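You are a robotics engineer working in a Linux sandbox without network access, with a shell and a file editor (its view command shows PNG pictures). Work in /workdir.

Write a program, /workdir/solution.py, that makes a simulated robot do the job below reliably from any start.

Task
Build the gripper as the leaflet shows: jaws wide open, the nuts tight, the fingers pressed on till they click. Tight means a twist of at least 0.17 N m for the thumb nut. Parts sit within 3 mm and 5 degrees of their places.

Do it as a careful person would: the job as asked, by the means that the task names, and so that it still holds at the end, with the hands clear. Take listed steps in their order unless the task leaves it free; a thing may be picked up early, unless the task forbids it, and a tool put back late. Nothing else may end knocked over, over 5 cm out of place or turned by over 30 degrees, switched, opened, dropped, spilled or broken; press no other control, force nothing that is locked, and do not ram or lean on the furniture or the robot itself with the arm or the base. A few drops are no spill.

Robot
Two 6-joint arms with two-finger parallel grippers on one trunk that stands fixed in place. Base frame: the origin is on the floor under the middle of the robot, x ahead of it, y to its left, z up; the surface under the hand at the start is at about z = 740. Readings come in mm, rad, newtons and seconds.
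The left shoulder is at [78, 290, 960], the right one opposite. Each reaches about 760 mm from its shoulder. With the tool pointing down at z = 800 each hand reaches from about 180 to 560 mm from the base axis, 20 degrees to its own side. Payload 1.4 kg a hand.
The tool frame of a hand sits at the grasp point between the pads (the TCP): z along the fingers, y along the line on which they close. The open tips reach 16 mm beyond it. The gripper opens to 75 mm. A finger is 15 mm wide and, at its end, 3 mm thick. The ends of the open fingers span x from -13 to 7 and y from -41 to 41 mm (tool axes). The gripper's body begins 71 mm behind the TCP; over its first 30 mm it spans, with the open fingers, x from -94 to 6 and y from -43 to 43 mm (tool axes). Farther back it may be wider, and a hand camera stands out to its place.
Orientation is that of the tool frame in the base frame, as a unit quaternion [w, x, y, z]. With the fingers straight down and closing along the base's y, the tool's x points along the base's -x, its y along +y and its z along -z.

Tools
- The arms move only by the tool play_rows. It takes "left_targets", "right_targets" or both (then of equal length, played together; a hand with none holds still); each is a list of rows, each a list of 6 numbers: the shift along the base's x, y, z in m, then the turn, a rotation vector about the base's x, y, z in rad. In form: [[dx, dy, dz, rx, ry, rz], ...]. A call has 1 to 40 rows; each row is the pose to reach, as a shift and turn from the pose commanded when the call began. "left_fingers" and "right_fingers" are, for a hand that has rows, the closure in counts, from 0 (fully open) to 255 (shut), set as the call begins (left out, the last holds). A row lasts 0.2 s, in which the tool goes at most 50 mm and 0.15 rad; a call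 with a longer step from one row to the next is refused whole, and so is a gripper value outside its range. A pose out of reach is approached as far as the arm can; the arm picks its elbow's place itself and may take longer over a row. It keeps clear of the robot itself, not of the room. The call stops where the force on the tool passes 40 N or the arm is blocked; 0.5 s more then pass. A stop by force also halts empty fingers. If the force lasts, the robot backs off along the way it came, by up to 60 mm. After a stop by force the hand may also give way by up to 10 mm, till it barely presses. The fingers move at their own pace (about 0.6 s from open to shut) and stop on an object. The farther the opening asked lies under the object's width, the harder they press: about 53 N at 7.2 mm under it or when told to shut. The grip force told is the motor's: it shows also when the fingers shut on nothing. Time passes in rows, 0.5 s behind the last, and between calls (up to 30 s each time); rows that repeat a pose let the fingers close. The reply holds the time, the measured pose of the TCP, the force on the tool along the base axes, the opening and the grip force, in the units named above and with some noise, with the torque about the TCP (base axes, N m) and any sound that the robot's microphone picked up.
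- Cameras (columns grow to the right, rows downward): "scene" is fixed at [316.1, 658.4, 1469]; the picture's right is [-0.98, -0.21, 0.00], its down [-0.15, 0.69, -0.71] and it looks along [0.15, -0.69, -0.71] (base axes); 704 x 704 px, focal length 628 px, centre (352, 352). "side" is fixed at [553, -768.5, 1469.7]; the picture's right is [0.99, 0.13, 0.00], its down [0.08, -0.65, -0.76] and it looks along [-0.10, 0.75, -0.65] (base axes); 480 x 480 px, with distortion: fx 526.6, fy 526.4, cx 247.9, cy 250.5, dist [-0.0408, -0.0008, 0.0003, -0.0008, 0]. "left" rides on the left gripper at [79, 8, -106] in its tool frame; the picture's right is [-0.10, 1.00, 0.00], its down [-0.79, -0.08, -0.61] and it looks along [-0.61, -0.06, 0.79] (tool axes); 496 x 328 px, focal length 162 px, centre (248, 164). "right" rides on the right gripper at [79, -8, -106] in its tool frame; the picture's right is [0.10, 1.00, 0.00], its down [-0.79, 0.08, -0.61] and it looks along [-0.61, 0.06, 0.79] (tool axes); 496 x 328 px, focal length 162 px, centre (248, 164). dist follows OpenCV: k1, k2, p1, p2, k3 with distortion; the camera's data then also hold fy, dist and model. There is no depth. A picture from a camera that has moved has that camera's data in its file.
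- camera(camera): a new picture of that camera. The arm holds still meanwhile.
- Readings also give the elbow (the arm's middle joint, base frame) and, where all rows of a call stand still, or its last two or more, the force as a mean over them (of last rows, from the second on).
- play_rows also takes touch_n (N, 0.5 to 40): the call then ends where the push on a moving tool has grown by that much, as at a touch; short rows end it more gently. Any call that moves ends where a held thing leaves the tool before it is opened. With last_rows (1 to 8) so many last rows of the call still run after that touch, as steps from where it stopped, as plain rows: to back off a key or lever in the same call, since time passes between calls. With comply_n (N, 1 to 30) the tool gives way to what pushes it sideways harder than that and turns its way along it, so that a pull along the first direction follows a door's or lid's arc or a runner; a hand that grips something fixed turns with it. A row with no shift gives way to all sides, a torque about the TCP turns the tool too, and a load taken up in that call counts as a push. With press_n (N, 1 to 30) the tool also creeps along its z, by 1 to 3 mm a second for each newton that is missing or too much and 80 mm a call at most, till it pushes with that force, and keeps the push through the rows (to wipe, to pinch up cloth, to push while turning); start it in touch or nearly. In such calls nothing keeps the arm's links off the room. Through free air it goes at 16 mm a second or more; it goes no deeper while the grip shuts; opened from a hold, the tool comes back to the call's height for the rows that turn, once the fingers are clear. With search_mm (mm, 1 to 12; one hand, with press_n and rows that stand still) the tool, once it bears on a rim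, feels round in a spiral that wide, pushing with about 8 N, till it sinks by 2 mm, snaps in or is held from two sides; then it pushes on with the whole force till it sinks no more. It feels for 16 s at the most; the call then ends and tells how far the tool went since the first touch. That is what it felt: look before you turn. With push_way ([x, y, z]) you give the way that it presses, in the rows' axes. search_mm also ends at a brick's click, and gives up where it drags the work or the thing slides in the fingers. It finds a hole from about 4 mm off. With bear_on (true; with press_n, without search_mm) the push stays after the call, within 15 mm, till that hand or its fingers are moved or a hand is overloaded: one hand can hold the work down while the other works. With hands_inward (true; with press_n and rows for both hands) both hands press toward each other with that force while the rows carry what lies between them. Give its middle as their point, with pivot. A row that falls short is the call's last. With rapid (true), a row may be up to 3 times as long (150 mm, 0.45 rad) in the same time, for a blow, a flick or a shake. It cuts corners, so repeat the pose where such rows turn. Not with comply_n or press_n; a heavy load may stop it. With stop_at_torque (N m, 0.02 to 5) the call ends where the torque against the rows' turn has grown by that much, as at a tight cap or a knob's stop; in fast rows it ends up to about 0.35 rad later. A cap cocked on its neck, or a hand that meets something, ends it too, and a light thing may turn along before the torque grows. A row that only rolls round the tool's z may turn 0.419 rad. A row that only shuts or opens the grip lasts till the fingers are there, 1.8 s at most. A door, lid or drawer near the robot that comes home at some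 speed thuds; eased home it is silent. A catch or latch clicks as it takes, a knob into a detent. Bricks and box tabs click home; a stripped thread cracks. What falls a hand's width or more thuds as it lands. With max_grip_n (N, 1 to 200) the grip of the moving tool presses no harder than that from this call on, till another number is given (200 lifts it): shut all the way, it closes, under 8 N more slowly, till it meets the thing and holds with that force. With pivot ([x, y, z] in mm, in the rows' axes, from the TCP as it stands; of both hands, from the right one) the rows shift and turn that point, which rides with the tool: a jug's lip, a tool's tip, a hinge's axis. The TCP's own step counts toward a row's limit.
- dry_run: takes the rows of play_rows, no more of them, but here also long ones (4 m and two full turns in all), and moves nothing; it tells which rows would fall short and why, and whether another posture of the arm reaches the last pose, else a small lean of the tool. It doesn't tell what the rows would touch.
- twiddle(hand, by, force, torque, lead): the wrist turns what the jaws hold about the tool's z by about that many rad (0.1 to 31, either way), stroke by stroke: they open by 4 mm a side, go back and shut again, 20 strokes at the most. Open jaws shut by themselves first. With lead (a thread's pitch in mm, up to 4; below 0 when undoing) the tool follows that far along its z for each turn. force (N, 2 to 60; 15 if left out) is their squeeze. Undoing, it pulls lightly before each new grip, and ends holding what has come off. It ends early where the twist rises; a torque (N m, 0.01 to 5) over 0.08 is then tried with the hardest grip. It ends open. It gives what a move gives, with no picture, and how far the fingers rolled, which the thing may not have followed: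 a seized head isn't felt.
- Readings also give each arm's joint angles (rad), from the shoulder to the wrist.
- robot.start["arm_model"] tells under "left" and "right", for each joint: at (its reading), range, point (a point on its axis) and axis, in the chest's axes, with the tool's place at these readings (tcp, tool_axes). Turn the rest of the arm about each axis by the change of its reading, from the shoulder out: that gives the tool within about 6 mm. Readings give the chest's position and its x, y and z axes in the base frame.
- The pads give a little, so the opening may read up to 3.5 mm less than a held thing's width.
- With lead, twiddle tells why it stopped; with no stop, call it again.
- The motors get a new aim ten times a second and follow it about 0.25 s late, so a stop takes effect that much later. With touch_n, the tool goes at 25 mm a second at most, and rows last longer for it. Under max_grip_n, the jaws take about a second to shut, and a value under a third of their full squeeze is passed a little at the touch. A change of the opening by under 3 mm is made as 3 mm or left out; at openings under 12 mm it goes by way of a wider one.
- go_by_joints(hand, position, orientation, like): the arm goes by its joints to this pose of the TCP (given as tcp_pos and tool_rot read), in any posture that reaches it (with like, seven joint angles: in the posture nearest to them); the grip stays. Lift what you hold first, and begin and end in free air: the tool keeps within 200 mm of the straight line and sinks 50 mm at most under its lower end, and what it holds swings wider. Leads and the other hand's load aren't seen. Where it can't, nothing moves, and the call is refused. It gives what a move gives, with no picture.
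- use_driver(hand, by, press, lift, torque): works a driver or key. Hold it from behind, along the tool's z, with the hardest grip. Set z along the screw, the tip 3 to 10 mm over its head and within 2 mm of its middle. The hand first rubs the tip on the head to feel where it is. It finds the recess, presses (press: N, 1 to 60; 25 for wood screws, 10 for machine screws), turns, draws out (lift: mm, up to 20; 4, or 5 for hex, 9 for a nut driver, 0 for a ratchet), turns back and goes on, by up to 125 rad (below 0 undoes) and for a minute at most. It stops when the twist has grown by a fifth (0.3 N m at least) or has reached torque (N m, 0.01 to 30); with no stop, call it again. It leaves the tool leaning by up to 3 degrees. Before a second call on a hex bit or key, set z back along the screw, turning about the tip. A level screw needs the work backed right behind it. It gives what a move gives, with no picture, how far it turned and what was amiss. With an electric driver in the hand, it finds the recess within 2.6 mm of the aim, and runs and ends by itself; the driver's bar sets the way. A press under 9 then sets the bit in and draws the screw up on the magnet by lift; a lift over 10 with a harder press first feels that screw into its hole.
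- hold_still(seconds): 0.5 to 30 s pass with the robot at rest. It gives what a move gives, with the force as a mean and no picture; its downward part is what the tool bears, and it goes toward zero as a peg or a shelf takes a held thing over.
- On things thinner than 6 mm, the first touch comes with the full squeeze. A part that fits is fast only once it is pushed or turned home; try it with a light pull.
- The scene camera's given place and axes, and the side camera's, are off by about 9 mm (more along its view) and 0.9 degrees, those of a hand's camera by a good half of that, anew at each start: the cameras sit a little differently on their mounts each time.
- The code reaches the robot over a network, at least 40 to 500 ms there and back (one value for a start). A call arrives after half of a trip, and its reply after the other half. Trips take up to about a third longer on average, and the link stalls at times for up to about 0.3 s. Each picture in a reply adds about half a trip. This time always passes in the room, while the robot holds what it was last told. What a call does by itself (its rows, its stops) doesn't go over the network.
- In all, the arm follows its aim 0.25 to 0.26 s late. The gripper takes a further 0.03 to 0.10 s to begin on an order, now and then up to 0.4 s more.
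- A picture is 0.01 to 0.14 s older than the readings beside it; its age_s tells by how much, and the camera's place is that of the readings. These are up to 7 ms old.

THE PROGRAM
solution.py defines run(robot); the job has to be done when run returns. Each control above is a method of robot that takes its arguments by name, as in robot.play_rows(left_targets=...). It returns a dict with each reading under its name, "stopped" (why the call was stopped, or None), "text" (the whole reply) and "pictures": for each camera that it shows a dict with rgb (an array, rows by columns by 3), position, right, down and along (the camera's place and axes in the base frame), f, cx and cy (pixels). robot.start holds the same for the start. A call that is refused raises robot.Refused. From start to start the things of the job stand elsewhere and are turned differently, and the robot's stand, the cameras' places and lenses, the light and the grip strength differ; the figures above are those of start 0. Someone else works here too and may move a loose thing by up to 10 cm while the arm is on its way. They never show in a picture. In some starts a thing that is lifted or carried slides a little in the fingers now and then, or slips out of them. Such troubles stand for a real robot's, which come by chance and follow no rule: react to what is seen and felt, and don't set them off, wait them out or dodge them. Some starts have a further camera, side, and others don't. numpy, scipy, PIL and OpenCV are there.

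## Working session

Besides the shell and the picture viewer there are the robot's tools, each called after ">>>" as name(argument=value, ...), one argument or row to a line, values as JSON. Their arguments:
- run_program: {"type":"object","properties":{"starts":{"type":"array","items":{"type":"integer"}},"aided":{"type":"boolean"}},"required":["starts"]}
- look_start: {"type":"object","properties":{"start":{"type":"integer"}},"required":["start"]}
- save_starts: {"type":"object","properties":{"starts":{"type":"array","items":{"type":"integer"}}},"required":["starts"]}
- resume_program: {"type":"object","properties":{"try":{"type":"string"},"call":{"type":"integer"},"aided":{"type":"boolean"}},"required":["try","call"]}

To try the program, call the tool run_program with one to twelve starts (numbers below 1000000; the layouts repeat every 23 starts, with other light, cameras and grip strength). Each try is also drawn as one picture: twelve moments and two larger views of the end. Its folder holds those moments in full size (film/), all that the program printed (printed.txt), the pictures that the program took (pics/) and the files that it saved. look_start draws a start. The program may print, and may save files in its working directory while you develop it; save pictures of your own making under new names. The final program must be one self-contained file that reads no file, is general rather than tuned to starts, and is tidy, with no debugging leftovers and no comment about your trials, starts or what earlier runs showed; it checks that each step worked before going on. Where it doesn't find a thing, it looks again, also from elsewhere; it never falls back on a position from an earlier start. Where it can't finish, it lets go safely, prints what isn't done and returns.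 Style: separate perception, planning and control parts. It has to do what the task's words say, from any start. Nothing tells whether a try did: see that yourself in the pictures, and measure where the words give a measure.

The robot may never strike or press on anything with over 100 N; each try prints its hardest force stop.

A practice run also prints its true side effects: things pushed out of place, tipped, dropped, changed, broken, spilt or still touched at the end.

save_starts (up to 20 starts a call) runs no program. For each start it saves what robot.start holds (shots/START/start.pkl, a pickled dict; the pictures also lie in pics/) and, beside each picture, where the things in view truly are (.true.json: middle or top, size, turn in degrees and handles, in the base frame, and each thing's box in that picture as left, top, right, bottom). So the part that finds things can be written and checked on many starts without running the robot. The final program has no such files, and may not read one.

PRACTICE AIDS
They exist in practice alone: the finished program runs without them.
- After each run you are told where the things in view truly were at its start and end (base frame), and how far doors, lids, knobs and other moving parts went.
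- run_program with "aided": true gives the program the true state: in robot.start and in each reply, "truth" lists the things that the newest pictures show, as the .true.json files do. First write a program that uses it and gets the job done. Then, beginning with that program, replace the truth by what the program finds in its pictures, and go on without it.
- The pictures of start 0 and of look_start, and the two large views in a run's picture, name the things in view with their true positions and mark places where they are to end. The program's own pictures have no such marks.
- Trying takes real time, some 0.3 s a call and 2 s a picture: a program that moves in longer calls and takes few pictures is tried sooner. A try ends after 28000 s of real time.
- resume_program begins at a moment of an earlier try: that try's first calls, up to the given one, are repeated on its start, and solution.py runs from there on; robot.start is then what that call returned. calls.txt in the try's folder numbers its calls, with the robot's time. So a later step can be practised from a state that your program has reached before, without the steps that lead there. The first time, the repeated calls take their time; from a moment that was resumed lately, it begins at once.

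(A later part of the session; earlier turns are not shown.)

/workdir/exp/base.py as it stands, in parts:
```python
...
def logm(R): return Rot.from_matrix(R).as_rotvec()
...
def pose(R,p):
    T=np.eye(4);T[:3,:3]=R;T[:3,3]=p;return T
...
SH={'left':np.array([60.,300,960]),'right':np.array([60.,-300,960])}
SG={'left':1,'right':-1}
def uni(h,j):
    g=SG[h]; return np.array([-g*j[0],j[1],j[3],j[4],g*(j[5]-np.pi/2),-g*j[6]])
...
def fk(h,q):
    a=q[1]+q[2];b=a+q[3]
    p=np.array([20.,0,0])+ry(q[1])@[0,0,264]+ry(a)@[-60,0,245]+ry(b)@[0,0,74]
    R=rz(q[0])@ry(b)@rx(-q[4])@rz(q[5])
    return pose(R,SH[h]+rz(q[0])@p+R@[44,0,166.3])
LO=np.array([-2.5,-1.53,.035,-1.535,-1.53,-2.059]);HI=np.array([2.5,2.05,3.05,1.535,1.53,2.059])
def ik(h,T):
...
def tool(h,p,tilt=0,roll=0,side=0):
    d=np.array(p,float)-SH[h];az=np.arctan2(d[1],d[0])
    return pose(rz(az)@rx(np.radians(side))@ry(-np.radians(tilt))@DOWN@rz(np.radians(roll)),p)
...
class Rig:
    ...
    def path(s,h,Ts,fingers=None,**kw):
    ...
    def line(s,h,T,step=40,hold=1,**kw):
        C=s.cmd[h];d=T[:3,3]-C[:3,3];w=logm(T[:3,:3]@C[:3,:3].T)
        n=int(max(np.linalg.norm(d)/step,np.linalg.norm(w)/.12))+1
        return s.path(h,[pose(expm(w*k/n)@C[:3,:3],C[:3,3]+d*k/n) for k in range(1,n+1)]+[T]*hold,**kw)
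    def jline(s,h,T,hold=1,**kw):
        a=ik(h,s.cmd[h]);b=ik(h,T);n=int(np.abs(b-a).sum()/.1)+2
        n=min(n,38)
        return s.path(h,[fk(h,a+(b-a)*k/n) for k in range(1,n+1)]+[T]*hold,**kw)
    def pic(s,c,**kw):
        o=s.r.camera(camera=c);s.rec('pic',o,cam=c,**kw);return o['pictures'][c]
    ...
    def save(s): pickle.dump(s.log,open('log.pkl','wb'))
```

>>> run_program(
  starts=[0],
)

```text
start 0: the program ran to its end; ended at 171 s after 157 calls; force stops 0; side effects: none; picture: runs/004_start0/film.png
truly, at the start (base frame, mm): gripper palm middle [571.0, 61.0, 760.0], turned -100.0 degrees; pinion middle [695.0, 80.0, 746.0], turned -32.0 degrees; toothed rack middle [572.0, 192.0, 757.0], turned -7.0 degrees; finger pad middle [493.0, 344.0, 753.0], turned -174.0 degrees; keeper strip middle [519.0, -195.0, 752.0], turned -92.0 degrees; toothed rack middle [553.0, 259.0, 757.0], turned 165.0 degrees; finger pad middle [459.0, 96.0, 753.0], turned -89.0 degrees; keeper strip middle [581.0, -197.0, 752.0], turned -92.0 degrees; guide wheel middle [365.0, 49.0, 746.0], turned 28.0 degrees; guide wheel middle [583.0, -338.0, 746.0], turned 160.0 degrees; guide wheel middle [608.0, -66.0, 746.0], turned -124.0 degrees; guide wheel middle [459.0, -168.0, 746.0], turned -89.0 degrees; gripper finger middle [374.0, 286.0, 750.0], turned 80.0 degrees; gripper finger middle [537.0, -90.0, 750.0], turned -82.0 degrees; thumb nut middle [464.0, -107.0, 747.0], turned -32.0 degrees; thumb nut middle [666.0, -122.0, 747.0], turned 166.0 degrees
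truly, at the end (base frame, mm): gripper palm middle [571.0, 61.0, 760.0], turned -100.0 degrees; pinion middle [695.0, 80.0, 746.0], turned -32.0 degrees; toothed rack middle [572.0, 192.0, 757.0], turned -7.0 degrees; finger pad middle [493.0, 344.0, 753.0], turned -174.0 degrees; keeper strip middle [519.0, -195.0, 752.0], turned -92.0 degrees; toothed rack middle [553.0, 259.0, 757.0], turned 165.0 degrees; finger pad middle [459.0, 96.0, 753.0], turned -89.0 degrees; keeper strip middle [581.0, -197.0, 752.0], turned -92.0 degrees; guide wheel middle [365.0, 49.0, 746.0], turned 28.0 degrees; guide wheel middle [583.0, -338.0, 746.0], turned 160.0 degrees; guide wheel middle [608.0, -66.0, 746.0], turned -124.0 degrees; guide wheel middle [459.0, -168.0, 746.0], turned -89.0 degrees; gripper finger middle [374.0, 286.0, 750.0], turned 80.0 degrees; gripper finger middle [537.0, -90.0, 750.0], turned -82.0 degrees; thumb nut middle [464.0, -107.0, 747.0], turned -32.0 degrees; thumb nut middle [666.0, -122.0, 747.0], turned 166.0 degrees
 -7.233 66.619] [1.4 1.5 0.9] None
j5 cmd [ 0. -0.  0. -0.  0. 60.] q [ 0.197 -4.748  3.339 -5.304 -7.418 66.638] [1.3 1.5 0.9] None
j5 cmd [ 0. -0.  0. -0.  0. 50.] q [ 0.549 -6.431  7.902 -8.193 -7.401 62.725] [0.8 1.6 0.5] None
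j5 cmd [ 0. -0.  0. -0.  0. 40.] q [ 0.882 -5.182  6.039 -5.813 -9.567 55.154] [0.5 1.1 0.5] None
j5 cmd [ 0.  0.  0.  0.  0. 30.] q [ 0.576 -5.511  7.031 -6.547 -9.53  40.7  ] [0.2 0.4 0.4] None
j5 cmd [ 0. -0.  0. -0.  0. 20.] q [ 0.257 -5.485  6.991 -6.563 -9.508 34.156] [0.1 0.  0.4] None
j5 cmd [ 0. -0.  0. -0.  0. 10.] q [ 0.358 -4.849  6.304 -6.568 -9.476 22.097] [ 0.1 -0.5  0.3] None
j5 cmd [ 0. -0.  0. -0.  0.  0.] q [ 2.493 -5.069  6.693 -6.757 -9.472 16.305] [0.2 0.1 0.3] None
j5 cmd [  0.   0.   0.   0.   0. -10.] q [ 2.081 -5.111  5.144 -5.236 -9.432  1.749] [ 0.1 -0.7  0.7] None
j5 cmd [  0.  -0.   0.  -0.   0. -20.] q [ 1.76  -5.131  5.185 -5.286 -9.408 -4.773] [ 0.  -1.1  0.7] None
j5 cmd [  0.  -0.   0.  -0.   0. -30.] q [  0.928  -5.048   6.27   -6.492  -9.392 -11.559] [-0.2 -1.7  0.4] None
j5 cmd [  0.  -0.   0.  -0.   0. -40.] q [  1.578  -5.167   6.492  -6.664  -9.352 -27.031] [-0.3 -2.1  0.4] None
j5 cmd [  0.  -0.   0.  -0.   0. -50.] q [  0.691  -5.725   7.876  -7.528  -9.334 -33.882] [-0.6 -2.7  0.3] None
j5 cmd [  0.  -0.   0.  -0.   0. -60.] q [  0.333  -2.895   3.341  -3.622  -7.61  -50.349] [-0.6 -3.3  0.3] None
j5 cmd [  0.  -0.   0.  -0.   0. -70.] q [  0.506  -2.844   3.255  -3.602  -7.605 -54.157] [-0.6 -3.4  0.3] None
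j5 cmd [  0.  -0.   0.  -0.   0. -80.] q [ -0.863  -3.31    3.258  -3.194  -7.578 -67.661] [-0.9 -4.5  0.5] None
j5 cmd [ 0. -0.  0. -0.  0.  0.] q [ -0.633  -3.921   4.285  -3.418  -7.661 -17.079] [-0.6 -2.2  0.5] None
time_s: 170.9
left_tcp_pos: [449.4, 197.8, 850.5]
left_tool_rot: [0.001, 0.117, 0.993, -0.004]
left_ft_force: [-2.5, 0.7, 0.2]
left_ft_torque: [-0.02, -0.02, 0.02]
left_grip_width: 75.0
left_finger_force: 0.0
left_joint angles: [0.251, 0.756, 0.0, 1.3, 1.082, 1.562, 0.016]
left_elbow: [255.1, 250.1, 1151.9]
right_tcp_pos: [261.6, -466.4, 953.3]
right_tool_rot: [-0.003, 0.007, 1.0, -0.004]
right_ft_force: [-0.2, -0.4, 0.5]
right_ft_torque: [0.02, 0.01, -0.01]
right_grip_width: 75.0
right_finger_force: 0.1
right_joint angles: [-0.593, 0.103, 0.0, 1.826, 1.216, 1.58, -0.578]
right_elbow: [99.0, -326.1, 1222.9]
left joints allow a turn about the tool's z of: [2.094, -2.094]
chest position: [0.1, 0.1, 959.9]
chest axes: [[1.0, 0.0, 0.0], [0.0, 1.0, 0.0], [0.0, 0.0, 1.0]]
```

```bash
cd /workdir; ls runs/*; cat runs/*_start0/printed.txt | grep -E '^(j[0-5]|jump)' | sed 's/  */ /g'
```

```text
runs/003_start0:
calls.txt
film
film.png
pics
printed.txt
solution.py

runs/004_start0:
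calls.txt
film
film.png
log.pkl
pics
printed.txt
solution.py
jump cmd [0. 0. 0. 0. 0. 0.] q [ 6.487 -5.912 30.505 13.33 10.651 -44.385] [-10.8 5.2 -3.1] None
j0 cmd [ 0. -0. 0. -0. 0. 0.] q [ 6.033 -6.473 12.607 1.091 9.156 -10.434] [-2.4 4.2 0. ] [-2.07, 0.64, -0.07]
j0 cmd [ 5. -0. 0. -0. -0. -0.] q [ 6.816 -6.074 11.915 1.367 9.167 -7.665] [-2.2 4.6 0. ] None
j0 cmd [10. 0. -0. 0. -0. 0.] q [ 8.814 -4.852 9.378 2.674 9.176 -7.654] [-1.7 5.3 0.1] None
j0 cmd [15. 0. 0. 0. -0. 0.] q [10.726 -5.066 10.625 1.881 11.168 -7.737] [-1.6 6.4 -0.1] None
j0 cmd [20. -0. 0. -0. -0. 0.] q [12.449 -4.137 8.597 2.973 11.175 -8.002] [-1.2 7. 0. ] None
j0 cmd [25. -0. 0. -0. -0. 0.] q [19.204 -4.006 7.487 3.667 9.21 -7.426] [-0.5 9.3 0.2] None
j0 cmd [30. -0. 0. -0. 0. -0.] q [22.531 -6.112 11.192 0.062 9.462 -6.077] [-0.2 10.7 0.1] None
j0 cmd [35. -0. 0. -0. 0. 0.] q [31.403 -5.385 10.326 0.176 9.483 -9.137] [ 0.7 14. 0. ] None
j0 cmd [40. -0. 0. -0. -0. 0.] q [33.89 -6.414 10.478 1.025 9.485 -6.859] [ 0.8 15.1 0.4] None
j0 cmd [35. -0. 0. -0. 0. 0.] q [33.671 -6.323 10.32 1.095 9.484 -7.079] [ 0.8 15. 0.4] None
j0 cmd [30. -0. 0. -0. 0. -0.] q [31.473 -5.074 9.787 0.394 9.487 -7.077] [ 0.8 14.1 0. ] None
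j0 cmd [25. -0. 0. -0. -0. 0.] q [29.033 -5.096 7.782 2.434 9.479 -7.528] [ 0.7 13.1 0.5] None
j0 cmd [20. -0. 0. -0. -0. 0.] q [25.421 -4.811 8.106 1.839 9.468 -7.163] [ 0.4 11.7 0.3] None
j0 cmd [15. 0. 0. 0. -0. 0.] q [19.424 -3.862 6.052 2.972 9.45 -7.197] [0.1 9.3 0.4] None
j0 cmd [10. 0. -0. 0. -0. 0.] q [13.376 -6.271 9.476 0.002 9.685 -7.048] [-0.5 7. 0.5] None
j0 cmd [ 5. -0. 0. -0. -0. -0.] q [ 9.983 -6.312 9.14 0.391 9.678 -6.467] [-0.8 5.7 0.6] None
j0 cmd [ 0. -0. 0. -0. 0. 0.] q [ 4.685 -4.471 7.577 0.144 9.665 -7.793] [-1. 3.5 0.2] None
j0 cmd [-5. -0. 0. -0. -0. 0.] q [-1.331 -4.888 7.14 1.286 11.634 -7.859] [-1.6 1.5 0.5] None
j0 cmd [-10. -0. 0. -0. -0. 0.] q [-4.66 -4.805 6.532 1.566 9.655 -6.969] [-1.9 -0.1 0.6] None
j0 cmd [-15. -0. 0. -0. 0. 0.] q [-11.169 -4.895 7.163 1.326 11.621 -7.529] [-2.6 -2.3 0.5] None
j0 cmd [-20. -0. 0. -0. 0. -0.] q [-13.728 -5.048 6.905 1.204 7.654 -6.113] [-2.9 -3.9 0.6] None
j0 cmd [-25. -0. 0. -0. -0. -0.] q [-19.301 -4.455 6.754 1.068 9.63 -7.464] [-3.4 -5.8 0.4] None
j0 cmd [-30. -0. 0. -0. 0. -0.] q [-23.563 -5.057 6.11 2.045 7.642 -5.774] [-3.9 -7.7 0.8] None
j0 cmd [-35. 0. 0. 0. 0. 0.] q [-28.395 -4.323 5.714 2.012 9.61 -6.648] [-4.3 -9.3 0.6] None
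j0 cmd [-40. -0. 0. -0. 0. -0.] q [-33.012 -4.025 6.017 1.438 9.608 -7.029] [ -4.8 -11.1 0.4] None
j0 cmd [ 0. -0. 0. -0. 0. 0.] q [-1.195 -4.764 6.051 1.983 9.664 -5.489] [-1.5 1.3 0.7] None
j1 cmd [ 0. -0. 0. -0. 0. 0.] q [-1.195 -4.764 6.051 1.983 9.664 -5.489] [-1.5 1.3 0.7] [-0.83, 0.05, -0.1]
j1 cmd [ 0. 5. -0. -0. 0. 0.] q [-0.753 -4.866 6.225 1.914 9.653 -7.276] [-1.5 1.4 0.7] None
j1 cmd [-0. 10. 0. -0. -0. -0.] q [-0.641 -3.945 5.032 2.185 9.654 -7.164] [-1.3 1.4 0.6] None
j1 cmd [ 0. 15. -0. 0. -0. 0.] q [-0.194 2.127 3.321 3.768 8.884 -6.743] [-1.8 1.6 -1.3] None
j1 cmd [ 0. 20. 0. -0. 0. 0.] q [-0.896 0.754 5.758 0.724 9.152 -5.207] [-1.7 1.4 -1.4] None
j1 cmd [ 0. 25. 0. -0. 0. 0.] q [-0.855 2.878 4.058 2.283 8.896 -5.174] [-1.8 1.4 -1.8] None
j1 cmd [ 0. 30. 0. -0. 0. 0.] q [ 0.273 9.653 5.202 2.292 7.889 -4.073] [-2.8 2. -4.6] None
j1 cmd [ 0. 35. 0. -0. 0. -0.] q [ 0.273 10.212 6.275 0.661 7.889 -4.073] [-2.8 2. -5.1] None
j1 cmd [ 0. 40. 0. -0. 0. 0.] q [-0.558 22.779 3.067 3.468 8.323 -4.958] [-4. 2. -9.1] None
j1 cmd [ 0. 35. 0. -0. 0. -0.] q [-0.598 21.084 5.647 0.6 8.578 -4.993] [-3.9 2. -9.1] None
j1 cmd [ 0. 30. 0. -0. 0. 0.] q [ 0.108 21.059 5.279 0.987 8.597 -4.288] [-3.8 2.3 -9. ] None
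j1 cmd [ 0. 25. 0. -0. 0. 0.] q [-0.531 21.142 4.722 1.455 8.606 -2.941] [-3.8 2.1 -8.9] None
j1 cmd [ 0. 20. 0. -0. 0. 0.] q [-0.37 20.517 5.414 1.386 8.611 -2.78 ] [-3.9 2.2 -8.8] None
j1 cmd [ 0. 15. -0. 0. -0. 0.] q [ 0.124 19.654 6.937 -1.25 8.853 -4.266] [-3.6 2.3 -8.9] None
j1 cmd [-0. 10. 0. -0. -0. -0.] q [-0.204 18.834 7.972 -1.462 8.844 -4.594] [-3.8 2.2 -8.8] None
j1 cmd [ 0. 5. -0. -0. 0. 0.] q [-1.109 20.572 5.318 -0.551 8.845 -3.513] [-3.5 1.8 -8.9] None
j1 cmd [ 0. -0. 0. -0. 0. 0.] q [-0.731 19.726 5.988 -0.378 8.855 -3.136] [-3.6 2. -8.7] None
j1 cmd [ 0. -5. 0. -0. -0. 0.] q [-1.325 20.215 4.304 0.823 8.84 -3.73 ] [-3.5 1.7 -8.5] None
j1 cmd [ 0. -10. 0. -0. -0. -0.] q [ 0.408 16.491 5.064 -0.439 7.384 -3.948] [-2.9 2. -7.3] None
j1 cmd [ 0. -15. 0. 0. -0. 0.] q [-0.288 18.233 1.637 3.49 9.098 -4.673] [-3. 2. -7.1] None
j1 cmd [ 0. -20. -0. 0. -0. 0.] q [-0.013 9.499 3.47 0.212 8.394 -4.346] [-1.8 1.7 -4.3] None
j1 cmd [ 0. -25. 0. -0. -0. 0.] q [-0.068 8.871 3.751 0.56 8.393 -4.402] [-1.9 1.7 -4.1] None
j1 cmd [ 0. -30. -0. 0. -0. 0.] q [ 0.217 1.876 1.385 1.979 9.414 -4.086] [-0.7 1.7 -0.9] None
j1 cmd [ 0. -35. -0. -0. -0. 0.] q [ 0.505 -10.902 5.094 -1.116 8.953 -3.742] [0.3 1.5 3.1] None
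j1 cmd [ -0. -40. 0. -0. 0. -0.] q [ -0.421 -11.094 4.611 -0.433 8.96 -4.668] [0.2 1.1 3.3] None
j1 cmd [ 0. -0. 0. -0. 0. 0.] q [ 1.776 -8.768 3.723 -0.157 6.708 -2.484] [0.3 1.7 2.6] None
j2 cmd [ 0. -0. 0. -0. 0. 0.] q [ 1.994 -8.872 3.905 -0.235 6.707 -2.267] [0.3 1.8 2.6] [-0.17, -0.32, 0.24]
j2 cmd [-0. -0. 5. -0. -0. -0.] q [-1.226 -8.371 3.09 0.349 8.702 -3.497] [0.1 0.8 2.6] None
j2 cmd [ 0. 0. 10. -0. -0. -0.] q [ 0.98 -8.802 4.245 -0.386 8.697 -3.277] [0.2 1.7 2.5] None
j2 cmd [ 0. 0. 15. -0. 0. 0.] q [ 0.448 -9.076 8.686 -0.579 8.192 -3.827] [-1.1 1.7 1.7] None
j2 cmd [ 0. -0. 20. -0. 0. 0.] q [-0.511 -7.684 19.979 -1.104 8.653 -2.852] [-4.5 2.3 -1.1] None
j2 cmd [ 0. -0. 25. -0. 0. 0.] q [-0.423 -8.372 21.585 -2.013 8.644 -4.749] [-4.7 2.3 -1.2] None
j2 cmd [ 0. 0. 30. -0. 0. 0.] q [-0.442 -8.522 33.708 -3.821 9.37 -2.835] [-7.8 3.3 -3.6] None
j2 cmd [ 0. -0. 35. -0. 0. -0.] q [ 0.349 -7.723 33.539 -2.462 9.112 -4.035] [-8.1 3.6 -3.8] None
j2 cmd [ 0. -0. 40. -0. 0. 0.] q [-0.427 -9.678 37.768 -4.728 9.094 -4.812] [-8.7 3.4 -4. ] None
j2 cmd [ 0. -0. 35. -0. 0. -0.] q [ 0.491 -8.424 35.988 -2.227 8.862 -3.899] [-8.8 3.8 -4. ] None
j2 cmd [ 0. 0. 30. -0. 0. 0.] q [ 0.358 -8.282 35.68 -2.314 6.874 -4.006] [-8.8 3.4 -4. ] None
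j2 cmd [ 0. -0. 25. -0. 0. 0.] q [ 1.056 -6.922 33.719 0.267 6.639 -3.312] [-8.9 3.7 -4. ] None
j2 cmd [ 0. -0. 20. -0. 0. 0.] q [ 0.165 -7.421 34.242 -1.481 8.854 -4.226] [-8.6 3.6 -4. ] None
j2 cmd [ 0. 0. 15. -0. 0. 0.] q [ 0.188 -6.196 15.751 1.64 8.651 -4.139] [-4. 2.4 -0.7] None
j2 cmd [ 0. 0. 10. -0. -0. -0.] q [-0.305 -6.392 16.091 1.499 8.645 -4.631] [-4.1 2.2 -0.7] None
j2 cmd [-0. -0. 5. -0. -0. -0.] q [-0.047 -6.489 14.657 1.034 8.911 -2.38 ] [-3.5 2.3 -0.4] None
j2 cmd [ 0. -0. 0. -0. 0. 0.] q [ 0.558 -8.828 9.429 -1.831 6.206 -1.731] [-1.1 1.5 1.4] None
j2 cmd [ 0. 0. -5. -0. -0. 0.] q [ 0.396 -8.317 8.541 -1.453 6.206 -1.893] [-1. 1.4 1.4] None
j2 cmd [ -0. -0. -10. 0. 0. -0.] q [ 0.472 -7.622 3.776 -1.346 6.715 -3.789] [0.3 1.1 2.1] None
j2 cmd [ 0. -0. -15. -0. -0. 0.] q [-0.239 -5.822 0.295 0.586 8.697 -2.511] [0.7 1.1 2.2] None
j2 cmd [ 0. -0. -20. 0. -0. 0.] q [ 0.226 -7.042 -7.873 -0.204 7.971 -2.007] [3.4 0.5 4.3] None
j2 cmd [ 0. 0. -25. 0. -0. 0.] q [ 0.33 -5.838 -11.102 -0.159 8.24 -3.878] [4.2 0.3 4.5] None
j2 cmd [ 0. 0. -30. 0. -0. 0.] q [ -0.548 -5.866 -15.755 0.56 8.766 -4.734] [ 5.3 -0.3 5.5] None
j2 cmd [ 0. 0. -35. -0. -0. -0.] q [ -1.345 -6.949 -16.929 -1.149 9.271 -3.522] [ 6.1 -0.7 6.1] None
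j2 cmd [ 0. 0. -40. 0. 0. 0.] q [ 0.809 -7.025 -21.916 -0.322 7.764 -3.355] [ 7.5 -0.4 7.2] None
j2 cmd [ 0. -0. 0. -0. 0. 0.] q [ -0.219 -6.607 -10.492 -1.987 8.484 -2.431] [4.5 0.1 4.6] None
j3 cmd [ 0. -0. 0. -0. 0. 0.] q [-0.331 -7.433 -9.059 -2.592 8.486 -2.542] [4.3 0.1 4.6] [1.14, -0.32, 0.35]
j3 cmd [ 0. -0. 0. 10. -0. -0.] q [-0.946 -6.325 -0.463 1.853 8.701 -3.218] [0.6 0.8 2.6] None
j3 cmd [ 0. -0. 0. 20. 0. 0.] q [ 0.856 -6.119 -0.226 9.341 7.686 -3.434] [-1.1 1.8 2.8] None
j3 cmd [ 0. -0. 0. 30. 0. 0.] q [-0.292 -5.772 -0.14 19.085 8.402 -2.64 ] [-3.5 2.1 3.1] None
j3 cmd [ 0. -0. 0. 40. 0. 0.] q [ 0.94 -6.427 0.116 25.438 7.648 -3.411] [-4.9 2.8 3.6] None
j3 cmd [ 0. -0. 0. 50. -0. 0.] q [ 0.44 -6.497 0.676 35.115 8.381 -1.976] [-7.3 3.4 4. ] None
j3 cmd [ 0. 0. 0. 60. 0. -0.] q [-0.43 -8.028 2.677 46.81 8.816 -2.906] [-10.5 3.9 4.8] None
j3 cmd [ 0. -0. 0. 70. 0. 0.] q [ 1.408 -5.959 0.445 54.905 7.844 -3.064] [-11.8 4.8 4.9] None
j3 cmd [ 0. -0. 0. 80. 0. 0.] q [-0.589 -6.834 1.887 64.509 8.506 -3.136] [-14.5 4.8 5.5] None
j3 cmd [ 0. -0. 0. 70. 0. 0.] q [ 0.479 -7.44 3.217 71.706 7.561 -2.068] [-16.4 5.6 5.9] None
j3 cmd [ 0. 0. 0. 60. 0. -0.] q [ 1.244 -7.359 2.115 70.488 5.881 -1.241] [-15.8 5.5 6. ] None
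j3 cmd [ 0. -0. 0. 50. -0. 0.] q [-0.477 -5.912 0.694 64.779 8.512 -3.023] [-14.3 4.8 5.4] None
j3 cmd [ 0. -0. 0. 40. 0. 0.] q [ 1.603 -4.992 -0.891 55.022 5.87 -2.819] [-11.6 4.5 4.8] None
j3 cmd [ 0. -0. 0. 30. 0. 0.] q [ 1.63 -5.194 0.072 40.371 7.633 -2.782] [-8.4 4. 3.9] None
j3 cmd [ 0. -0. 0. 20. 0. 0.] q [ 0.072 -7.073 2.433 29.717 6.891 -2.307] [-6.6 2.8 3.6] None
j3 cmd [ 0. -0. 0. 10. -0. -0.] q [-0.255 -5.394 0.441 22.348 9.88 -2.634] [-4.4 2.6 3. ] None
j3 cmd [ 0. -0. 0. -0. 0. 0.] q [ 0.148 -6.212 -0.063 9.278 7.684 -4.142] [-1.2 1.5 2.8] None
j3 cmd [ 0. 0. 0. -10. -0. -0.] q [-0.218 -5.373 0.002 -3.793 7.219 -2.477] [1.7 0.6 1.9] None
j3 cmd [ 0. -0. 0. -20. -0. 0.] q [ 0.182 -5.329 0.408 -6.229 7.467 -2.069] [2.2 0.7 1.7] None
j3 cmd [ -0. -0. 0. -30. 0. -0.] q [ -0.375 -8.055 3.979 -19.23 7.009 -2.586] [ 4.4 -0.2 1.5] None
j3 cmd [ 0. -0. 0. -40. 0. 0.] q [ -1.158 -7.168 2.75 -24.83 7.822 -5.321] [ 5.9 -0.9 1.2] None
j3 cmd [ -0. -0. 0. -50. 0. -0.] q [ 0.034 -6.382 2.247 -51.418 7.124 -4.046] [12.3 -2.1 0.1] None
j3 cmd [ 0. 0. 0. -60. 0. -0.] q [ -0.772 -5.447 1.03 -51.131 7.169 -4.851] [12.4 -2.5 0. ] None
j3 cmd [ 0. -0. 0. -70. 0. 0.] q [ -1.72 -6.221 1.012 -58.262 8.251 -5.736] [14.1 -3.2 0.1] None
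j3 cmd [ 0. 0. 0. -80. -0. 0.] q [ -0.419 -5.948 0.426 -66.143 7.205 -4.439] [16.2 -3.3 -0.1] None
j3 cmd [ 0. -0. 0. -0. 0. 0.] q [ 0.241 -8.114 4.59 -21.77 7.247 -1.96 ] [4.9 0. 1.3] None
j4 cmd [ 0. -0. 0. -0. 0. 0.] q [ 0.207 -6.656 2.303 -6.792 7.479 -4.03 ] [1.9 0.7 1.8] [-1.18, 0.25, -0.19]
j4 cmd [ 0. -0. 0. -0. 10. -0.] q [-0.452 -5.98 1.593 -6.505 9.459 -2.693] [2. 0.8 1.7] None
j4 cmd [ 0. -0. 0. -0. 20. -0.] q [-1.169 -4.928 -0.121 -5.326 13.435 -3.392] [2.2 1.1 1.7] None
j4 cmd [ 0. -0. 0. -0. 30. -0.] q [ 0.242 -6.733 2.4 -7.542 17.641 -1.946] [2.5 2.4 1.8] None
j4 cmd [ 0. -0. 0. -0. 40. -0.] q [ 0.122 -5.2 0.581 -5.713 29.562 -4.003] [2.9 4.2 1.7] None
j4 cmd [ 0. -0. 0. -0. 50. -0.] q [-0.879 -5.931 2.115 -5.751 35.51 -3.001] [2.7 4.9 1.7] None
j4 cmd [ 0. -0. 0. -0. 60. -0.] q [-0.417 -6.078 2.727 -6.398 49.659 -4.453] [3.3 7.3 1.7] None
j4 cmd [ 0. -0. 0. -0. 70. -0.] q [-0.25 -5.505 1.084 -4.062 59.572 -4.276] [3.6 9. 2. ] None
j4 cmd [ 0. -0. 0. -0. 80. -0.] q [ 0.612 -4.554 0.497 -3.971 63.531 -3.411] [ 3.9 10. 1.8] None
j4 cmd [ 0. -0. 0. -0. 70. -0.] q [-0.367 -5.141 0.701 -3.526 63.539 -4.392] [3.7 9.6 2. ] None
j4 cmd [ 0. -0. 0. -0. 60. -0.] q [ 0.542 -7.141 4.131 -7.254 61.801 -3.419] [3.8 9.7 1.9] None
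j4 cmd [ 0. -0. 0. -0. 50. -0.] q [-0.109 -6.814 3.564 -6.972 61.808 -4.071] [3.8 9.4 1.9] None
j4 cmd [ 0. -0. 0. -0. 40. -0.] q [-0.13 -6.604 3.466 -6.168 53.607 -2.173] [3.3 8.2 1.8] None
j4 cmd [ 0. -0. 0. -0. 30. -0.] q [ 0.138 -4.686 0.634 -4.755 41.465 -3.957] [3.1 6.2 1.6] None
j4 cmd [ 0. -0. 0. -0. 20. -0.] q [ 1.082 -5.06 1.487 -4.802 29.3 -3.073] [2.5 4.7 1.5] None
j4 cmd [ 0. -0. 0. -0. 10. -0.] q [-0.401 -5.389 2.722 -6.199 25.332 -2.582] [2.2 3.5 1.3] None
j4 cmd [ 0. -0. 0. -0. 0. 0.] q [ 0.848 -4.886 2.181 -5.7 13.173 -3.375] [1.8 2. 1.2] None
j4 cmd [ 0. -0. 0. -0. -10. -0.] q [-0.624 -4.756 1.575 -4.756 1.016 -2.912] [ 1.1 -0.5 1.3] None
j4 cmd [ 0. -0. 0. -0. -20. -0.] q [ 0.234 -5.699 2.183 -5.936 -10.898 -2.11 ] [ 0.9 -2.1 1.5] None
j4 cmd [ 0. -0. 0. -0. -30. -0.] q [ -1.942 -5.978 4.301 -7.799 -10.878 -4.286] [ 0.5 -3. 1.1] None
j4 cmd [ 0. -0. 0. -0. -40. -0.] q [ -0.201 -6.59 3.947 -6.602 -25.037 -2.609] [ 0. -4.5 1.5] None
j4 cmd [ 0. -0. 0. -0. -50. -0.] q [ 0.943 -3.659 0.766 -3.86 -37.455 -1.476] [-0.4 -6. 1.2] None
j4 cmd [ 0. -0. 0. -0. -60. -0.] q [ -0.305 -5.809 3.76 -6.019 -47.364 -2.789] [-1.1 -8.1 1.4] None
j4 cmd [ 0. -0. 0. -0. -70. -0.] q [ 1.286 -4.727 1.997 -4.781 -59.527 -1.23 ] [-1.3 -9.4 1.5] None
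j4 cmd [ 0. -0. 0. -0. -80. -0.] q [ 1.84 -3.656 0.314 -3.467 -69.697 -2.676] [ -1.6 -10.9 1.6] None
j4 cmd [ 0. -0. 0. -0. 0. 0.] q [ 1.996 -5.45 3.678 -6.19 -15.128 -2.342] [ 0.5 -2. 1.1] None
j5 cmd [ 0. -0. 0. -0. 0. 0.] q [ 1.245 -4.821 3.04 -5.675 -11.158 -1.089] [ 0.6 -1.6 1. ] [-1.32, 0.05, -0.33]
j5 cmd [ 0. -0. 0. -0. 0. 10.] q [ 1.245 -4.925 2.813 -5.344 -11.158 -1.089] [ 0.6 -1.6 1.1] None
j5 cmd [ 0. -0. 0. -0. 0. 20.] q [ 0.894 -5.923 4.637 -7.868 -8.952 6.496] [ 0.9 -1.1 1. ] None
j5 cmd [ 0. 0. 0. 0. 0. 30.] q [ 0.182 -5.706 3.842 -7.254 -8.995 15.959] [ 1. -1. 1.1] None
j5 cmd [ 0. -0. 0. -0. 0. 40.] q [-0.754 -5.916 4.196 -7.343 -9.051 29.167] [ 1. -0.8 1.1] None
j5 cmd [ 0. -0. 0. -0. 0. 50.] q [ 0.108 -5.526 4.739 -8.226 -9.089 37.947] [ 1.2 -0.1 0.8] None
j5 cmd [ 0. -0. 0. -0. 0. 60.] q [ 0.804 -7.016 6.504 -8.45 -9.144 48.826] [1.1 0.7 1. ] None
j5 cmd [ 0. -0. 0. -0. 0. 70.] q [ 1.263 -6.255 5.582 -8.252 -9.188 57.495] [1.4 1.2 0.9] None
j5 cmd [ 0. -0. 0. -0. 0. 80.] q [ 0.73 -5.84 4.895 -7.757 -7.238 67.165] [1.6 1.7 0.9] None
j5 cmd [ 0. -0. 0. -0. 0. 70.] q [ 0.185 -6.448 5.953 -8.211 -7.233 66.619] [1.4 1.5 0.9] None
j5 cmd [ 0. -0. 0. -0. 0. 60.] q [ 0.197 -4.748 3.339 -5.304 -7.418 66.638] [1.3 1.5 0.9] None
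j5 cmd [ 0. -0. 0. -0. 0. 50.] q [ 0.549 -6.431 7.902 -8.193 -7.401 62.725] [0.8 1.6 0.5] None
j5 cmd [ 0. -0. 0. -0. 0. 40.] q [ 0.882 -5.182 6.039 -5.813 -9.567 55.154] [0.5 1.1 0.5] None
j5 cmd [ 0. 0. 0. 0. 0. 30.] q [ 0.576 -5.511 7.031 -6.547 -9.53 40.7 ] [0.2 0.4 0.4] None
j5 cmd [ 0. -0. 0. -0. 0. 20.] q [ 0.257 -5.485 6.991 -6.563 -9.508 34.156] [0.1 0. 0.4] None
j5 cmd [ 0. -0. 0. -0. 0. 10.] q [ 0.358 -4.849 6.304 -6.568 -9.476 22.097] [ 0.1 -0.5 0.3] None
j5 cmd [ 0. -0. 0. -0. 0. 0.] q [ 2.493 -5.069 6.693 -6.757 -9.472 16.305] [0.2 0.1 0.3] None
j5 cmd [ 0. 0. 0. 0. 0. -10.] q [ 2.081 -5.111 5.144 -5.236 -9.432 1.749] [ 0.1 -0.7 0.7] None
j5 cmd [ 0. -0. 0. -0. 0. -20.] q [ 1.76 -5.131 5.185 -5.286 -9.408 -4.773] [ 0. -1.1 0.7] None
j5 cmd [ 0. -0. 0. -0. 0. -30.] q [ 0.928 -5.048 6.27 -6.492 -9.392 -11.559] [-0.2 -1.7 0.4] None
j5 cmd [ 0. -0. 0. -0. 0. -40.] q [ 1.578 -5.167 6.492 -6.664 -9.352 -27.031] [-0.3 -2.1 0.4] None
j5 cmd [ 0. -0. 0. -0. 0. -50.] q [ 0.691 -5.725 7.876 -7.528 -9.334 -33.882] [-0.6 -2.7 0.3] None
j5 cmd [ 0. -0. 0. -0. 0. -60.] q [ 0.333 -2.895 3.341 -3.622 -7.61 -50.349] [-0.6 -3.3 0.3] None
j5 cmd [ 0. -0. 0. -0. 0. -70.] q [ 0.506 -2.844 3.255 -3.602 -7.605 -54.157] [-0.6 -3.4 0.3] None
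j5 cmd [ 0. -0. 0. -0. 0. -80.] q [ -0.863 -3.31 3.258 -3.194 -7.578 -67.661] [-0.9 -4.5 0.5] None
j5 cmd [ 0. -0. 0. -0. 0. 0.] q [ -0.633 -3.921 4.285 -3.418 -7.661 -17.079] [-0.6 -2.2 0.5] None
```

```bash
cd /workdir; cat >> exp/base.py <<'E'
def jac(h,q):
    T=fk(h,q);J=np.zeros((6,6))
    for i in range(6):
        d=np.zeros(6);d[i]=1e-5;U=fk(h,q+d);J[:3,i]=(U[:3,3]-T[:3,3])/1e-5;J[3:,i]=logm(U[:3,:3]@T[:3,:3].T)/1e-5
    return J
def camT(p): return pose(np.array([p['right'],p['down'],p['along']]).T,p['position'])
def mount(h):
    g=SG[h];a=np.array([-.6090,-.0600*g,.7908]);a/=np.linalg.norm(a);r=np.cross([0,0,-1.],a);r/=np.linalg.norm(r)
    r=r*np.sign(r[1]);return pose(np.array([r,np.cross(a,r),a]).T,[79,8*g,-105.5])
E
python3 -c "
import sys;sys.path.insert(0,'exp')
from base import *
L=pickle.load(open('runs/004_start0/log.pkl','rb'))
h='left';X=[];Y=[]
for e in L[2:]:
    o=e['o'];q=uni(h,o['left_joint angles']);J=jac(h,q);J[:3]/=1000
    Y.append(J.T@np.r_[o['left_ft_force'],o['left_ft_torque']]);X.append(ik(h,e['cmd'][h])-q)
X=np.array(X);Y=np.array(Y)
for j in range(6): 
    k=np.polyfit(X[:,j],Y[:,j],1);print(j,k,np.std(Y[:,j]-np.polyval(k,X[:,j])),X[:,j].min(),X[:,j].max())
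print(np.diff([e['wall'] for e in L])[:12],np.diff([e['o']['time_s'] for e in L])[:12], L[-1]['wall']-L[0]['wall'])
print(mount('left'))
"
cat > exp/e2.py <<'E'
def run(robot):
    g=Rig(robot);tr=robot.start['truth'];rng=np.random.default_rng(0)
    home={h:tool(h,[300,SG[h]*400,950]) for h in SH}
    for h in SH: g.jline(h,home[h])
    def view(h,c,tilt,roll,zt,row,side=0,name=''):
        c=np.array(c,float)
        T=tool(h,c,tilt,roll,side);C=T@mount(h)
        d=C[:3,:3]@[0,(row-164)/162,1];d/=np.linalg.norm(d)
        zc=C[2,3]-T[2,3]
        zt=max(zt,800-zc)
        s=(zt+zc-c[2])/-d[2]
        if s<0 or s>260: return
        T[:3,3]+=c-d*s-C[:3,3]
        q=ik(h,T)
        if q is None or (q<LO).any() or (q>HI).any(): print('skip',h,name,tilt,roll);return
        g.jline(h,T,hold=2);g.pic(h,name=name,target=c)
    for h in SH:
        for t in tr:
            c=np.array(t['centre']);d=np.linalg.norm((c-SH[h])[:2]);n=t['name']
            if n=='gripper palm':
                for roll in (-100,-50,0,50,100): view(h,c,rng.uniform(-5,10),roll,800,80,rng.uniform(-10,10),n)
                for roll in (50,0,-50): view(h,c,30,roll,810,90,0,n)
                for roll,sd in ((-30,25),(30,-25)): view(h,c,0,roll,830,90,sd,n)
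                view(h,c,0,0,900,60,0,n)
        done=set()
        for t in sorted(tr,key=lambda t:np.linalg.norm((np.array(t['centre'])-SH[h])[:2])):
            c=np.array(t['centre']);n=t['name']
            if n=='gripper palm' or n in done or (h=='left')!=(n in('toothed rack','gripper finger','finger pad')): continue
            done.add(n)
            C=g.cmd[h].copy();C[2,3]=max(C[2,3],850);g.line(h,C)
            for tilt,roll,sd in ((35,0,0),(10,70,-25),(10,70,25),(0,0,0),(10,-70,25),(10,-70,-25)): view(h,c,tilt,roll,800,70,sd,n)
        C=g.cmd[h].copy();C[2,3]=880;g.line(h,C)
        g.jline(h,home[h])
        for f in (0,128,185,255):
            g.path(h,[home[h]]*3,fingers=f);g.pic(h,name='fingers')
    g.save()
E
cat exp/base.py exp/e2.py > solution.py
```

```text
0 [-4.947  0.021] 0.1953564182192227 -0.007002686643034661 0.00799731335696538
1 [-1.677  0.082] 0.28948065260483696 -0.03498992646949062 0.024010073530509546
2 [-54.618  -0.098] 0.3414634076052918 -0.018563834269485158 0.010436165730515201
3 [-14.991   0.138] 0.2754601741755131 -0.016853585671231297 0.020146414328768847
4 [-0.961  0.009] 0.08657810811244702 -0.018203673205103382 0.01579632679489662
5 [-2.535 -0.001] 0.030981742975612382 -0.01700000000000001 0.01599999999999999
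[1.308 0.968 0.944 1.005 1.002 1.972 1.24  1.16  1.193 1.259 1.815 1.016] [1.2 1.1 1.1 1.1 1.1 1.1 1.1 1.1 1.1 1.1 1.  1.1] 177.83821868896484
[[  -0.098   -0.787   -0.609   79.   ]
 [   0.995   -0.078   -0.06     8.   ]
 [   0.      -0.612    0.791 -105.5  ]
 [   0.       0.       0.       1.   ]]
```

>>> run_program(
  starts=[11,12,5],
  aided=true,
)

```text
start 11: the program crashed; ended at 197 s after 56 calls; force stops 0; side effects: none; picture: runs/005_start11/film.png
truly, at the start (base frame, mm): gripper palm middle [386.0, 45.0, 760.0], turned 58.0 degrees; pinion middle [571.0, -346.0, 746.0], turned -159.0 degrees; toothed rack middle [543.0, 167.0, 757.0], turned 98.0 degrees; finger pad middle [521.0, -17.0, 753.0], turned -51.0 degrees; keeper strip middle [544.0, -151.0, 752.0], turned -109.0 degrees; toothed rack middle [400.0, 357.0, 757.0], turned -91.0 degrees; finger pad middle [586.0, 320.0, 753.0], turned 152.0 degrees; keeper strip middle [603.0, -171.0, 752.0], turned -109.0 degrees; guide wheel middle [444.0, -282.0, 746.0], turned 89.0 degrees; guide wheel middle [479.0, -192.0, 746.0], turned -64.0 degrees; guide wheel middle [341.0, -236.0, 746.0], turned -119.0 degrees; guide wheel middle [341.0, -106.0, 746.0], turned -92.0 degrees; gripper finger middle [644.0, 123.0, 750.0], turned -22.0 degrees; gripper finger middle [429.0, 234.0, 750.0], turned 5.0 degrees; thumb nut middle [430.0, -128.0, 747.0], turned -28.0 degrees; thumb nut middle [656.0, -27.0, 747.0], turned -24.0 degrees
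truly, at the end (base frame, mm): gripper palm middle [378.0, 41.0, 760.0], turned 53.0 degrees; pinion middle [571.0, -346.0, 746.0], turned -159.0 degrees; toothed rack middle [543.0, 167.0, 757.0], turned 98.0 degrees; finger pad middle [521.0, -17.0, 753.0], turned -51.0 degrees; keeper strip middle [544.0, -151.0, 752.0], turned -109.0 degrees; toothed rack middle [400.0, 357.0, 757.0], turned -91.0 degrees; finger pad middle [586.0, 320.0, 753.0], turned 152.0 degrees; keeper strip middle [603.0, -171.0, 752.0], turned -109.0 degrees; guide wheel middle [444.0, -282.0, 746.0], turned 89.0 degrees; guide wheel middle [479.0, -192.0, 746.0], turned -64.0 degrees; guide wheel middle [341.0, -236.0, 746.0], turned -119.0 degrees; guide wheel middle [341.0, -106.0, 746.0], turned -92.0 degrees; gripper finger middle [644.0, 123.0, 750.0], turned -22.0 degrees; gripper finger middle [429.0, 234.0, 750.0], turned 5.0 degrees; thumb nut middle [430.0, -128.0, 747.0], turned -28.0 degrees; thumb nut middle [656.0, -27.0, 747.0], turned -24.0 degrees
skip left gripper palm 0 0
skip left finger pad 10 70
skip left finger pad 0 0
skip left finger pad 10 -70
left hand out of reach, approached as far as the arm can row 2 (row 2: the arm can't take that pose from this posture; short by 10.0 mm and 0.0 rad)
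Traceback (most recent call last):
  File "solution.py", line 110, in run
    g.jline(h,home[h])
    ~~~~~~~^^^^^^^^^^^
  File "solution.py", line 62, in jline
    a=ik(h,s.cmd[h]);b=ik(h,T);n=int(np.abs(b-a).sum()/.1)+2
                                            ~^~
TypeError: unsupported operand type(s) for -: 'float' and 'NoneType'

start 12: the program ran to its end; ended at 346 s after 115 calls; force stops 0; side effects: none; picture: runs/005_start12/film.png
truly, at the start (base frame, mm): gripper palm middle [405.0, 88.0, 760.0], turned 177.0 degrees; pinion middle [569.0, -194.0, 746.0], turned 132.0 degrees; toothed rack middle [554.0, 446.0, 757.0], turned -35.0 degrees; finger pad middle [625.0, 315.0, 753.0], turned 141.0 degrees; keeper strip middle [569.0, -94.0, 752.0], turned -89.0 degrees; toothed rack middle [294.0, 358.0, 757.0], turned -179.0 degrees; finger pad middle [442.0, 211.0, 753.0], turned -113.0 degrees; keeper strip middle [631.0, -94.0, 752.0], turned -89.0 degrees; guide wheel middle [524.0, -252.0, 746.0], turned -8.0 degrees; guide wheel middle [410.0, -297.0, 746.0], turned -92.0 degrees; guide wheel middle [417.0, -111.0, 746.0], turned -130.0 degrees; guide wheel middle [411.0, -40.0, 746.0], turned -94.0 degrees; gripper finger middle [560.0, 149.0, 750.0], turned -141.0 degrees; gripper finger middle [416.0, 318.0, 750.0], turned 21.0 degrees; thumb nut middle [387.0, 227.0, 747.0], turned -129.0 degrees; thumb nut middle [785.0, -130.0, 747.0], turned -60.0 degrees
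truly, at the end (base frame, mm): gripper palm middle [408.0, 91.0, 760.0], turned 175.0 degrees; pinion middle [569.0, -194.0, 746.0], turned 132.0 degrees; toothed rack middle [554.0, 446.0, 757.0], turned -35.0 degrees; finger pad middle [625.0, 315.0, 753.0], turned 141.0 degrees; keeper strip middle [569.0, -94.0, 752.0], turned -89.0 degrees; toothed rack middle [294.0, 358.0, 757.0], turned -179.0 degrees; finger pad middle [442.0, 211.0, 753.0], turned -113.0 degrees; keeper strip middle [631.0, -94.0, 752.0], turned -89.0 degrees; guide wheel middle [524.0, -252.0, 746.0], turned -8.0 degrees; guide wheel middle [410.0, -297.0, 746.0], turned -92.0 degrees; guide wheel middle [417.0, -111.0, 746.0], turned -130.0 degrees; guide wheel middle [411.0, -40.0, 746.0], turned -94.0 degrees; gripper finger middle [560.0, 149.0, 750.0], turned -141.0 degrees; gripper finger middle [490.0, 299.0, 750.0], turned 5.0 degrees; thumb nut middle [387.0, 227.0, 747.0], turned -129.0 degrees; thumb nut middle [785.0, -130.0, 747.0], turned -60.0 degrees
skip left gripper palm 0 0
skip right gripper palm 7.86106414881354 -50
skip right gripper palm 5.94483169644916 0
skip right gripper palm 7.947683835248299 50
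skip right gripper palm 0 -30
skip right gripper palm 0 30
skip right gripper palm 0 0
skip right pinion 10 70
skip right pinion 0 0
skip right pinion 10 -70
skip right keeper strip 10 70
skip right keeper strip 10 70
skip right keeper strip 0 0
skip right keeper strip 10 -70
skip right keeper strip 10 -70
skip right thumb nut 35 0
skip right thumb nut 10 70
skip right thumb nut 10 70
skip right thumb nut 0 0
skip right thumb nut 10 -70
skip right thumb nut 10 -70

start 5: the program ran to its end; ended at 346 s after 119 calls; force stops 1, the hardest at 43 N; side effects: none; picture: runs/005_start5/film.png
truly, at the start (base frame, mm): gripper palm middle [387.0, -75.0, 760.0], turned -133.0 degrees; pinion middle [540.0, 114.0, 746.0], turned 20.0 degrees; toothed rack middle [330.0, 106.0, 757.0], turned 2.0 degrees; finger pad middle [266.0, 179.0, 753.0], turned 36.0 degrees; keeper strip middle [469.0, -320.0, 752.0], turned -105.0 degrees; toothed rack middle [423.0, 177.0, 757.0], turned -162.0 degrees; finger pad middle [454.0, 235.0, 753.0], turned -70.0 degrees; keeper strip middle [529.0, -336.0, 752.0], turned -105.0 degrees; guide wheel middle [599.0, 25.0, 746.0], turned 102.0 degrees; guide wheel middle [318.0, -351.0, 746.0], turned -163.0 degrees; guide wheel middle [740.0, -298.0, 746.0], turned -103.0 degrees; guide wheel middle [395.0, -411.0, 746.0], turned -89.0 degrees; gripper finger middle [536.0, 198.0, 750.0], turned -130.0 degrees; gripper finger middle [615.0, 178.0, 750.0], turned -127.0 degrees; thumb nut middle [616.0, -145.0, 747.0], turned 86.0 degrees; thumb nut middle [589.0, -489.0, 747.0], turned -23.0 degrees
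truly, at the end (base frame, mm): gripper palm middle [386.0, -73.0, 760.0], turned -133.0 degrees; pinion middle [540.0, 114.0, 746.0], turned 20.0 degrees; toothed rack middle [330.0, 106.0, 757.0], turned 2.0 degrees; finger pad middle [266.0, 179.0, 753.0], turned 36.0 degrees; keeper strip middle [469.0, -320.0, 752.0], turned -105.0 degrees; toothed rack middle [550.0, 315.0, 757.0], turned -95.0 degrees; finger pad middle [469.0, 238.0, 753.0], turned -74.0 degrees; keeper strip middle [529.0, -336.0, 752.0], turned -105.0 degrees; guide wheel middle [599.0, 25.0, 746.0], turned 102.0 degrees; guide wheel middle [380.0, -336.0, 746.0], turned -179.0 degrees; guide wheel middle [740.0, -298.0, 746.0], turned -103.0 degrees; guide wheel middle [395.0, -411.0, 746.0], turned -89.0 degrees; gripper finger middle [642.0, 223.0, 750.0], turned -140.0 degrees; gripper finger middle [668.0, 187.0, 750.0], turned -137.0 degrees; thumb nut middle [616.0, -145.0, 747.0], turned 86.0 degrees; thumb nut middle [589.0, -489.0, 747.0], turned -23.0 degrees
skip left gripper palm -4.38539714095708 -50
skip left gripper palm 7.199053588004086 0
skip left gripper palm 4.099536636507699 50
skip left gripper palm 0 -30
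skip left gripper palm 0 30
skip left gripper palm 0 0
left hand out of reach, approached as far as the arm can row 15 (row 15: the arm would meet the robot's body; short by 2.0 mm and 0.07 rad)
left hand out of reach, approached as far as the arm can row 15 (row 15: the arm would meet the robot's body; short by 4.0 mm and 0.087 rad)
left hand out of reach, approached as far as the arm can row 15 (row 15: the arm can't take that pose from this posture; short by 2.0 mm and 0.07 rad)
left hand out of reach, approached as far as the arm can row 7 (row 7: the arm can't take that pose from this posture; short by 3.0 mm and 0.035 rad)
skip left gripper finger 0 0
STOP stopped in row 31 (left hand): the force on the tool passed its limit at 43 N (the readings are from after the stop); the commanded pose is now the measured one
skip right gripper palm 0 0
skip right thumb nut 10 70
skip right thumb nut 10 70
skip right thumb nut 0 0
skip right thumb nut 10 -70
skip right thumb nut 10 -70
skip right pinion 35 0
skip right pinion 10 70
skip right pinion 10 70
skip right pinion 0 0
skip right pinion 10 -70
skip right pinion 10 -70
```

```bash
cd /workdir; ls runs/
```

```text
003_start0
004_start0
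005_start11
005_start12
005_start5
```

```bash
cd /workdir; cat > tools.py <<'E'
import sys;sys.path.insert(0,'/workdir/exp')
from base import *
import glob,json
def sheet(ims,cols,name='v/a.png',fx=1,labels=None):
    out=[]
    for k,im in enumerate(ims):
        im=np.ascontiguousarray(im)
        if fx!=1: im=cv2.resize(im,None,fx=fx,fy=fx,interpolation=cv2.INTER_CUBIC if fx>1 else cv2.INTER_AREA)
        else: im=im.copy()
        cv2.putText(im,str(labels[k] if labels else k),(3,14),0,.5,(255,255,0),1);out.append(im)
    H=max(i.shape[0] for i in out);W=max(i.shape[1] for i in out)
    out=[np.pad(i,((0,H-i.shape[0]),(0,W-i.shape[1]),(0,0))) for i in out]
    while len(out)%cols: out.append(out[0]*0)
    cv2.imwrite(name,np.vstack([np.hstack(out[r:r+cols]) for r in range(0,len(out),cols)])[:,:,::-1])
def pics(run):
    L=pickle.load(open(f'runs/{run}/log.pkl','rb'));out=[]
    for e in L:
        if e['kind']=='pic':
            p=dict(e['o']['pictures'][e['cam']]);p.update({k:v for k,v in e.items() if k not in('o',)});p['truth']=e['o'].get('truth');out.append(p)
    return out
def bright(im,g=.7): return (255*(im/255.)**g).astype(np.uint8)
E
python3 -c "
from tools import *
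P=pics('005_start12')
sheet([bright(p['rgb']) for p in P[:20]],4,'v/a.png')
sheet([bright(p['rgb']) for p in P[20:]],6,'v/b.png',fx=.66,labels=list(range(20,len(P))))
L=pickle.load(open('runs/005_start12/log.pkl','rb'))
print([(e['kind'],round(e['wall']-a['wall'],1),e['o'].get('time_s')) for a,e in zip(L[:12],L[1:])],L[-1]['wall']-L[0]['wall'],L[3]['o'].keys())
for r in('12','5'):
  L=pickle.load(open(f'runs/005_start{r}/log.pkl','rb'));print(L[0]['wall'],L[-1]['wall'])
"
```

```text
[('rows', 2.0, 2.7), ('rows', 3.4, 8.2), ('rows', 6.0, 16.1), ('pic', 1.4, None), ('rows', 6.9, 23.5), ('pic', 1.6, None), ('rows', 5.6, 29.2), ('pic', 1.4, None), ('rows', 3.5, 33.2), ('pic', 1.2, None), ('rows', 4.6, 38.2), ('pic', 1.7, None)] 349.3260405063629 dict_keys(['stopped', 'text', 'time_s', 'left_tcp_pos', 'left_tool_rot', 'left_ft_force', 'left_mean force', 'left_ft_torque', 'left_grip_width', 'left_finger_force', 'left_joint angles', 'left_elbow', 'right_tcp_pos', 'right_tool_rot', 'right_ft_force', 'right_mean force', 'right_ft_torque', 'right_grip_width', 'right_finger_force', 'right_joint angles', 'right_elbow', "left joints allow a turn about the tool's z of", 'chest position', 'chest axes', 'truth', 'pictures'])
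1798129566.9039347 1798129916.2299752
1798129567.1729348 1798129935.7937162
```

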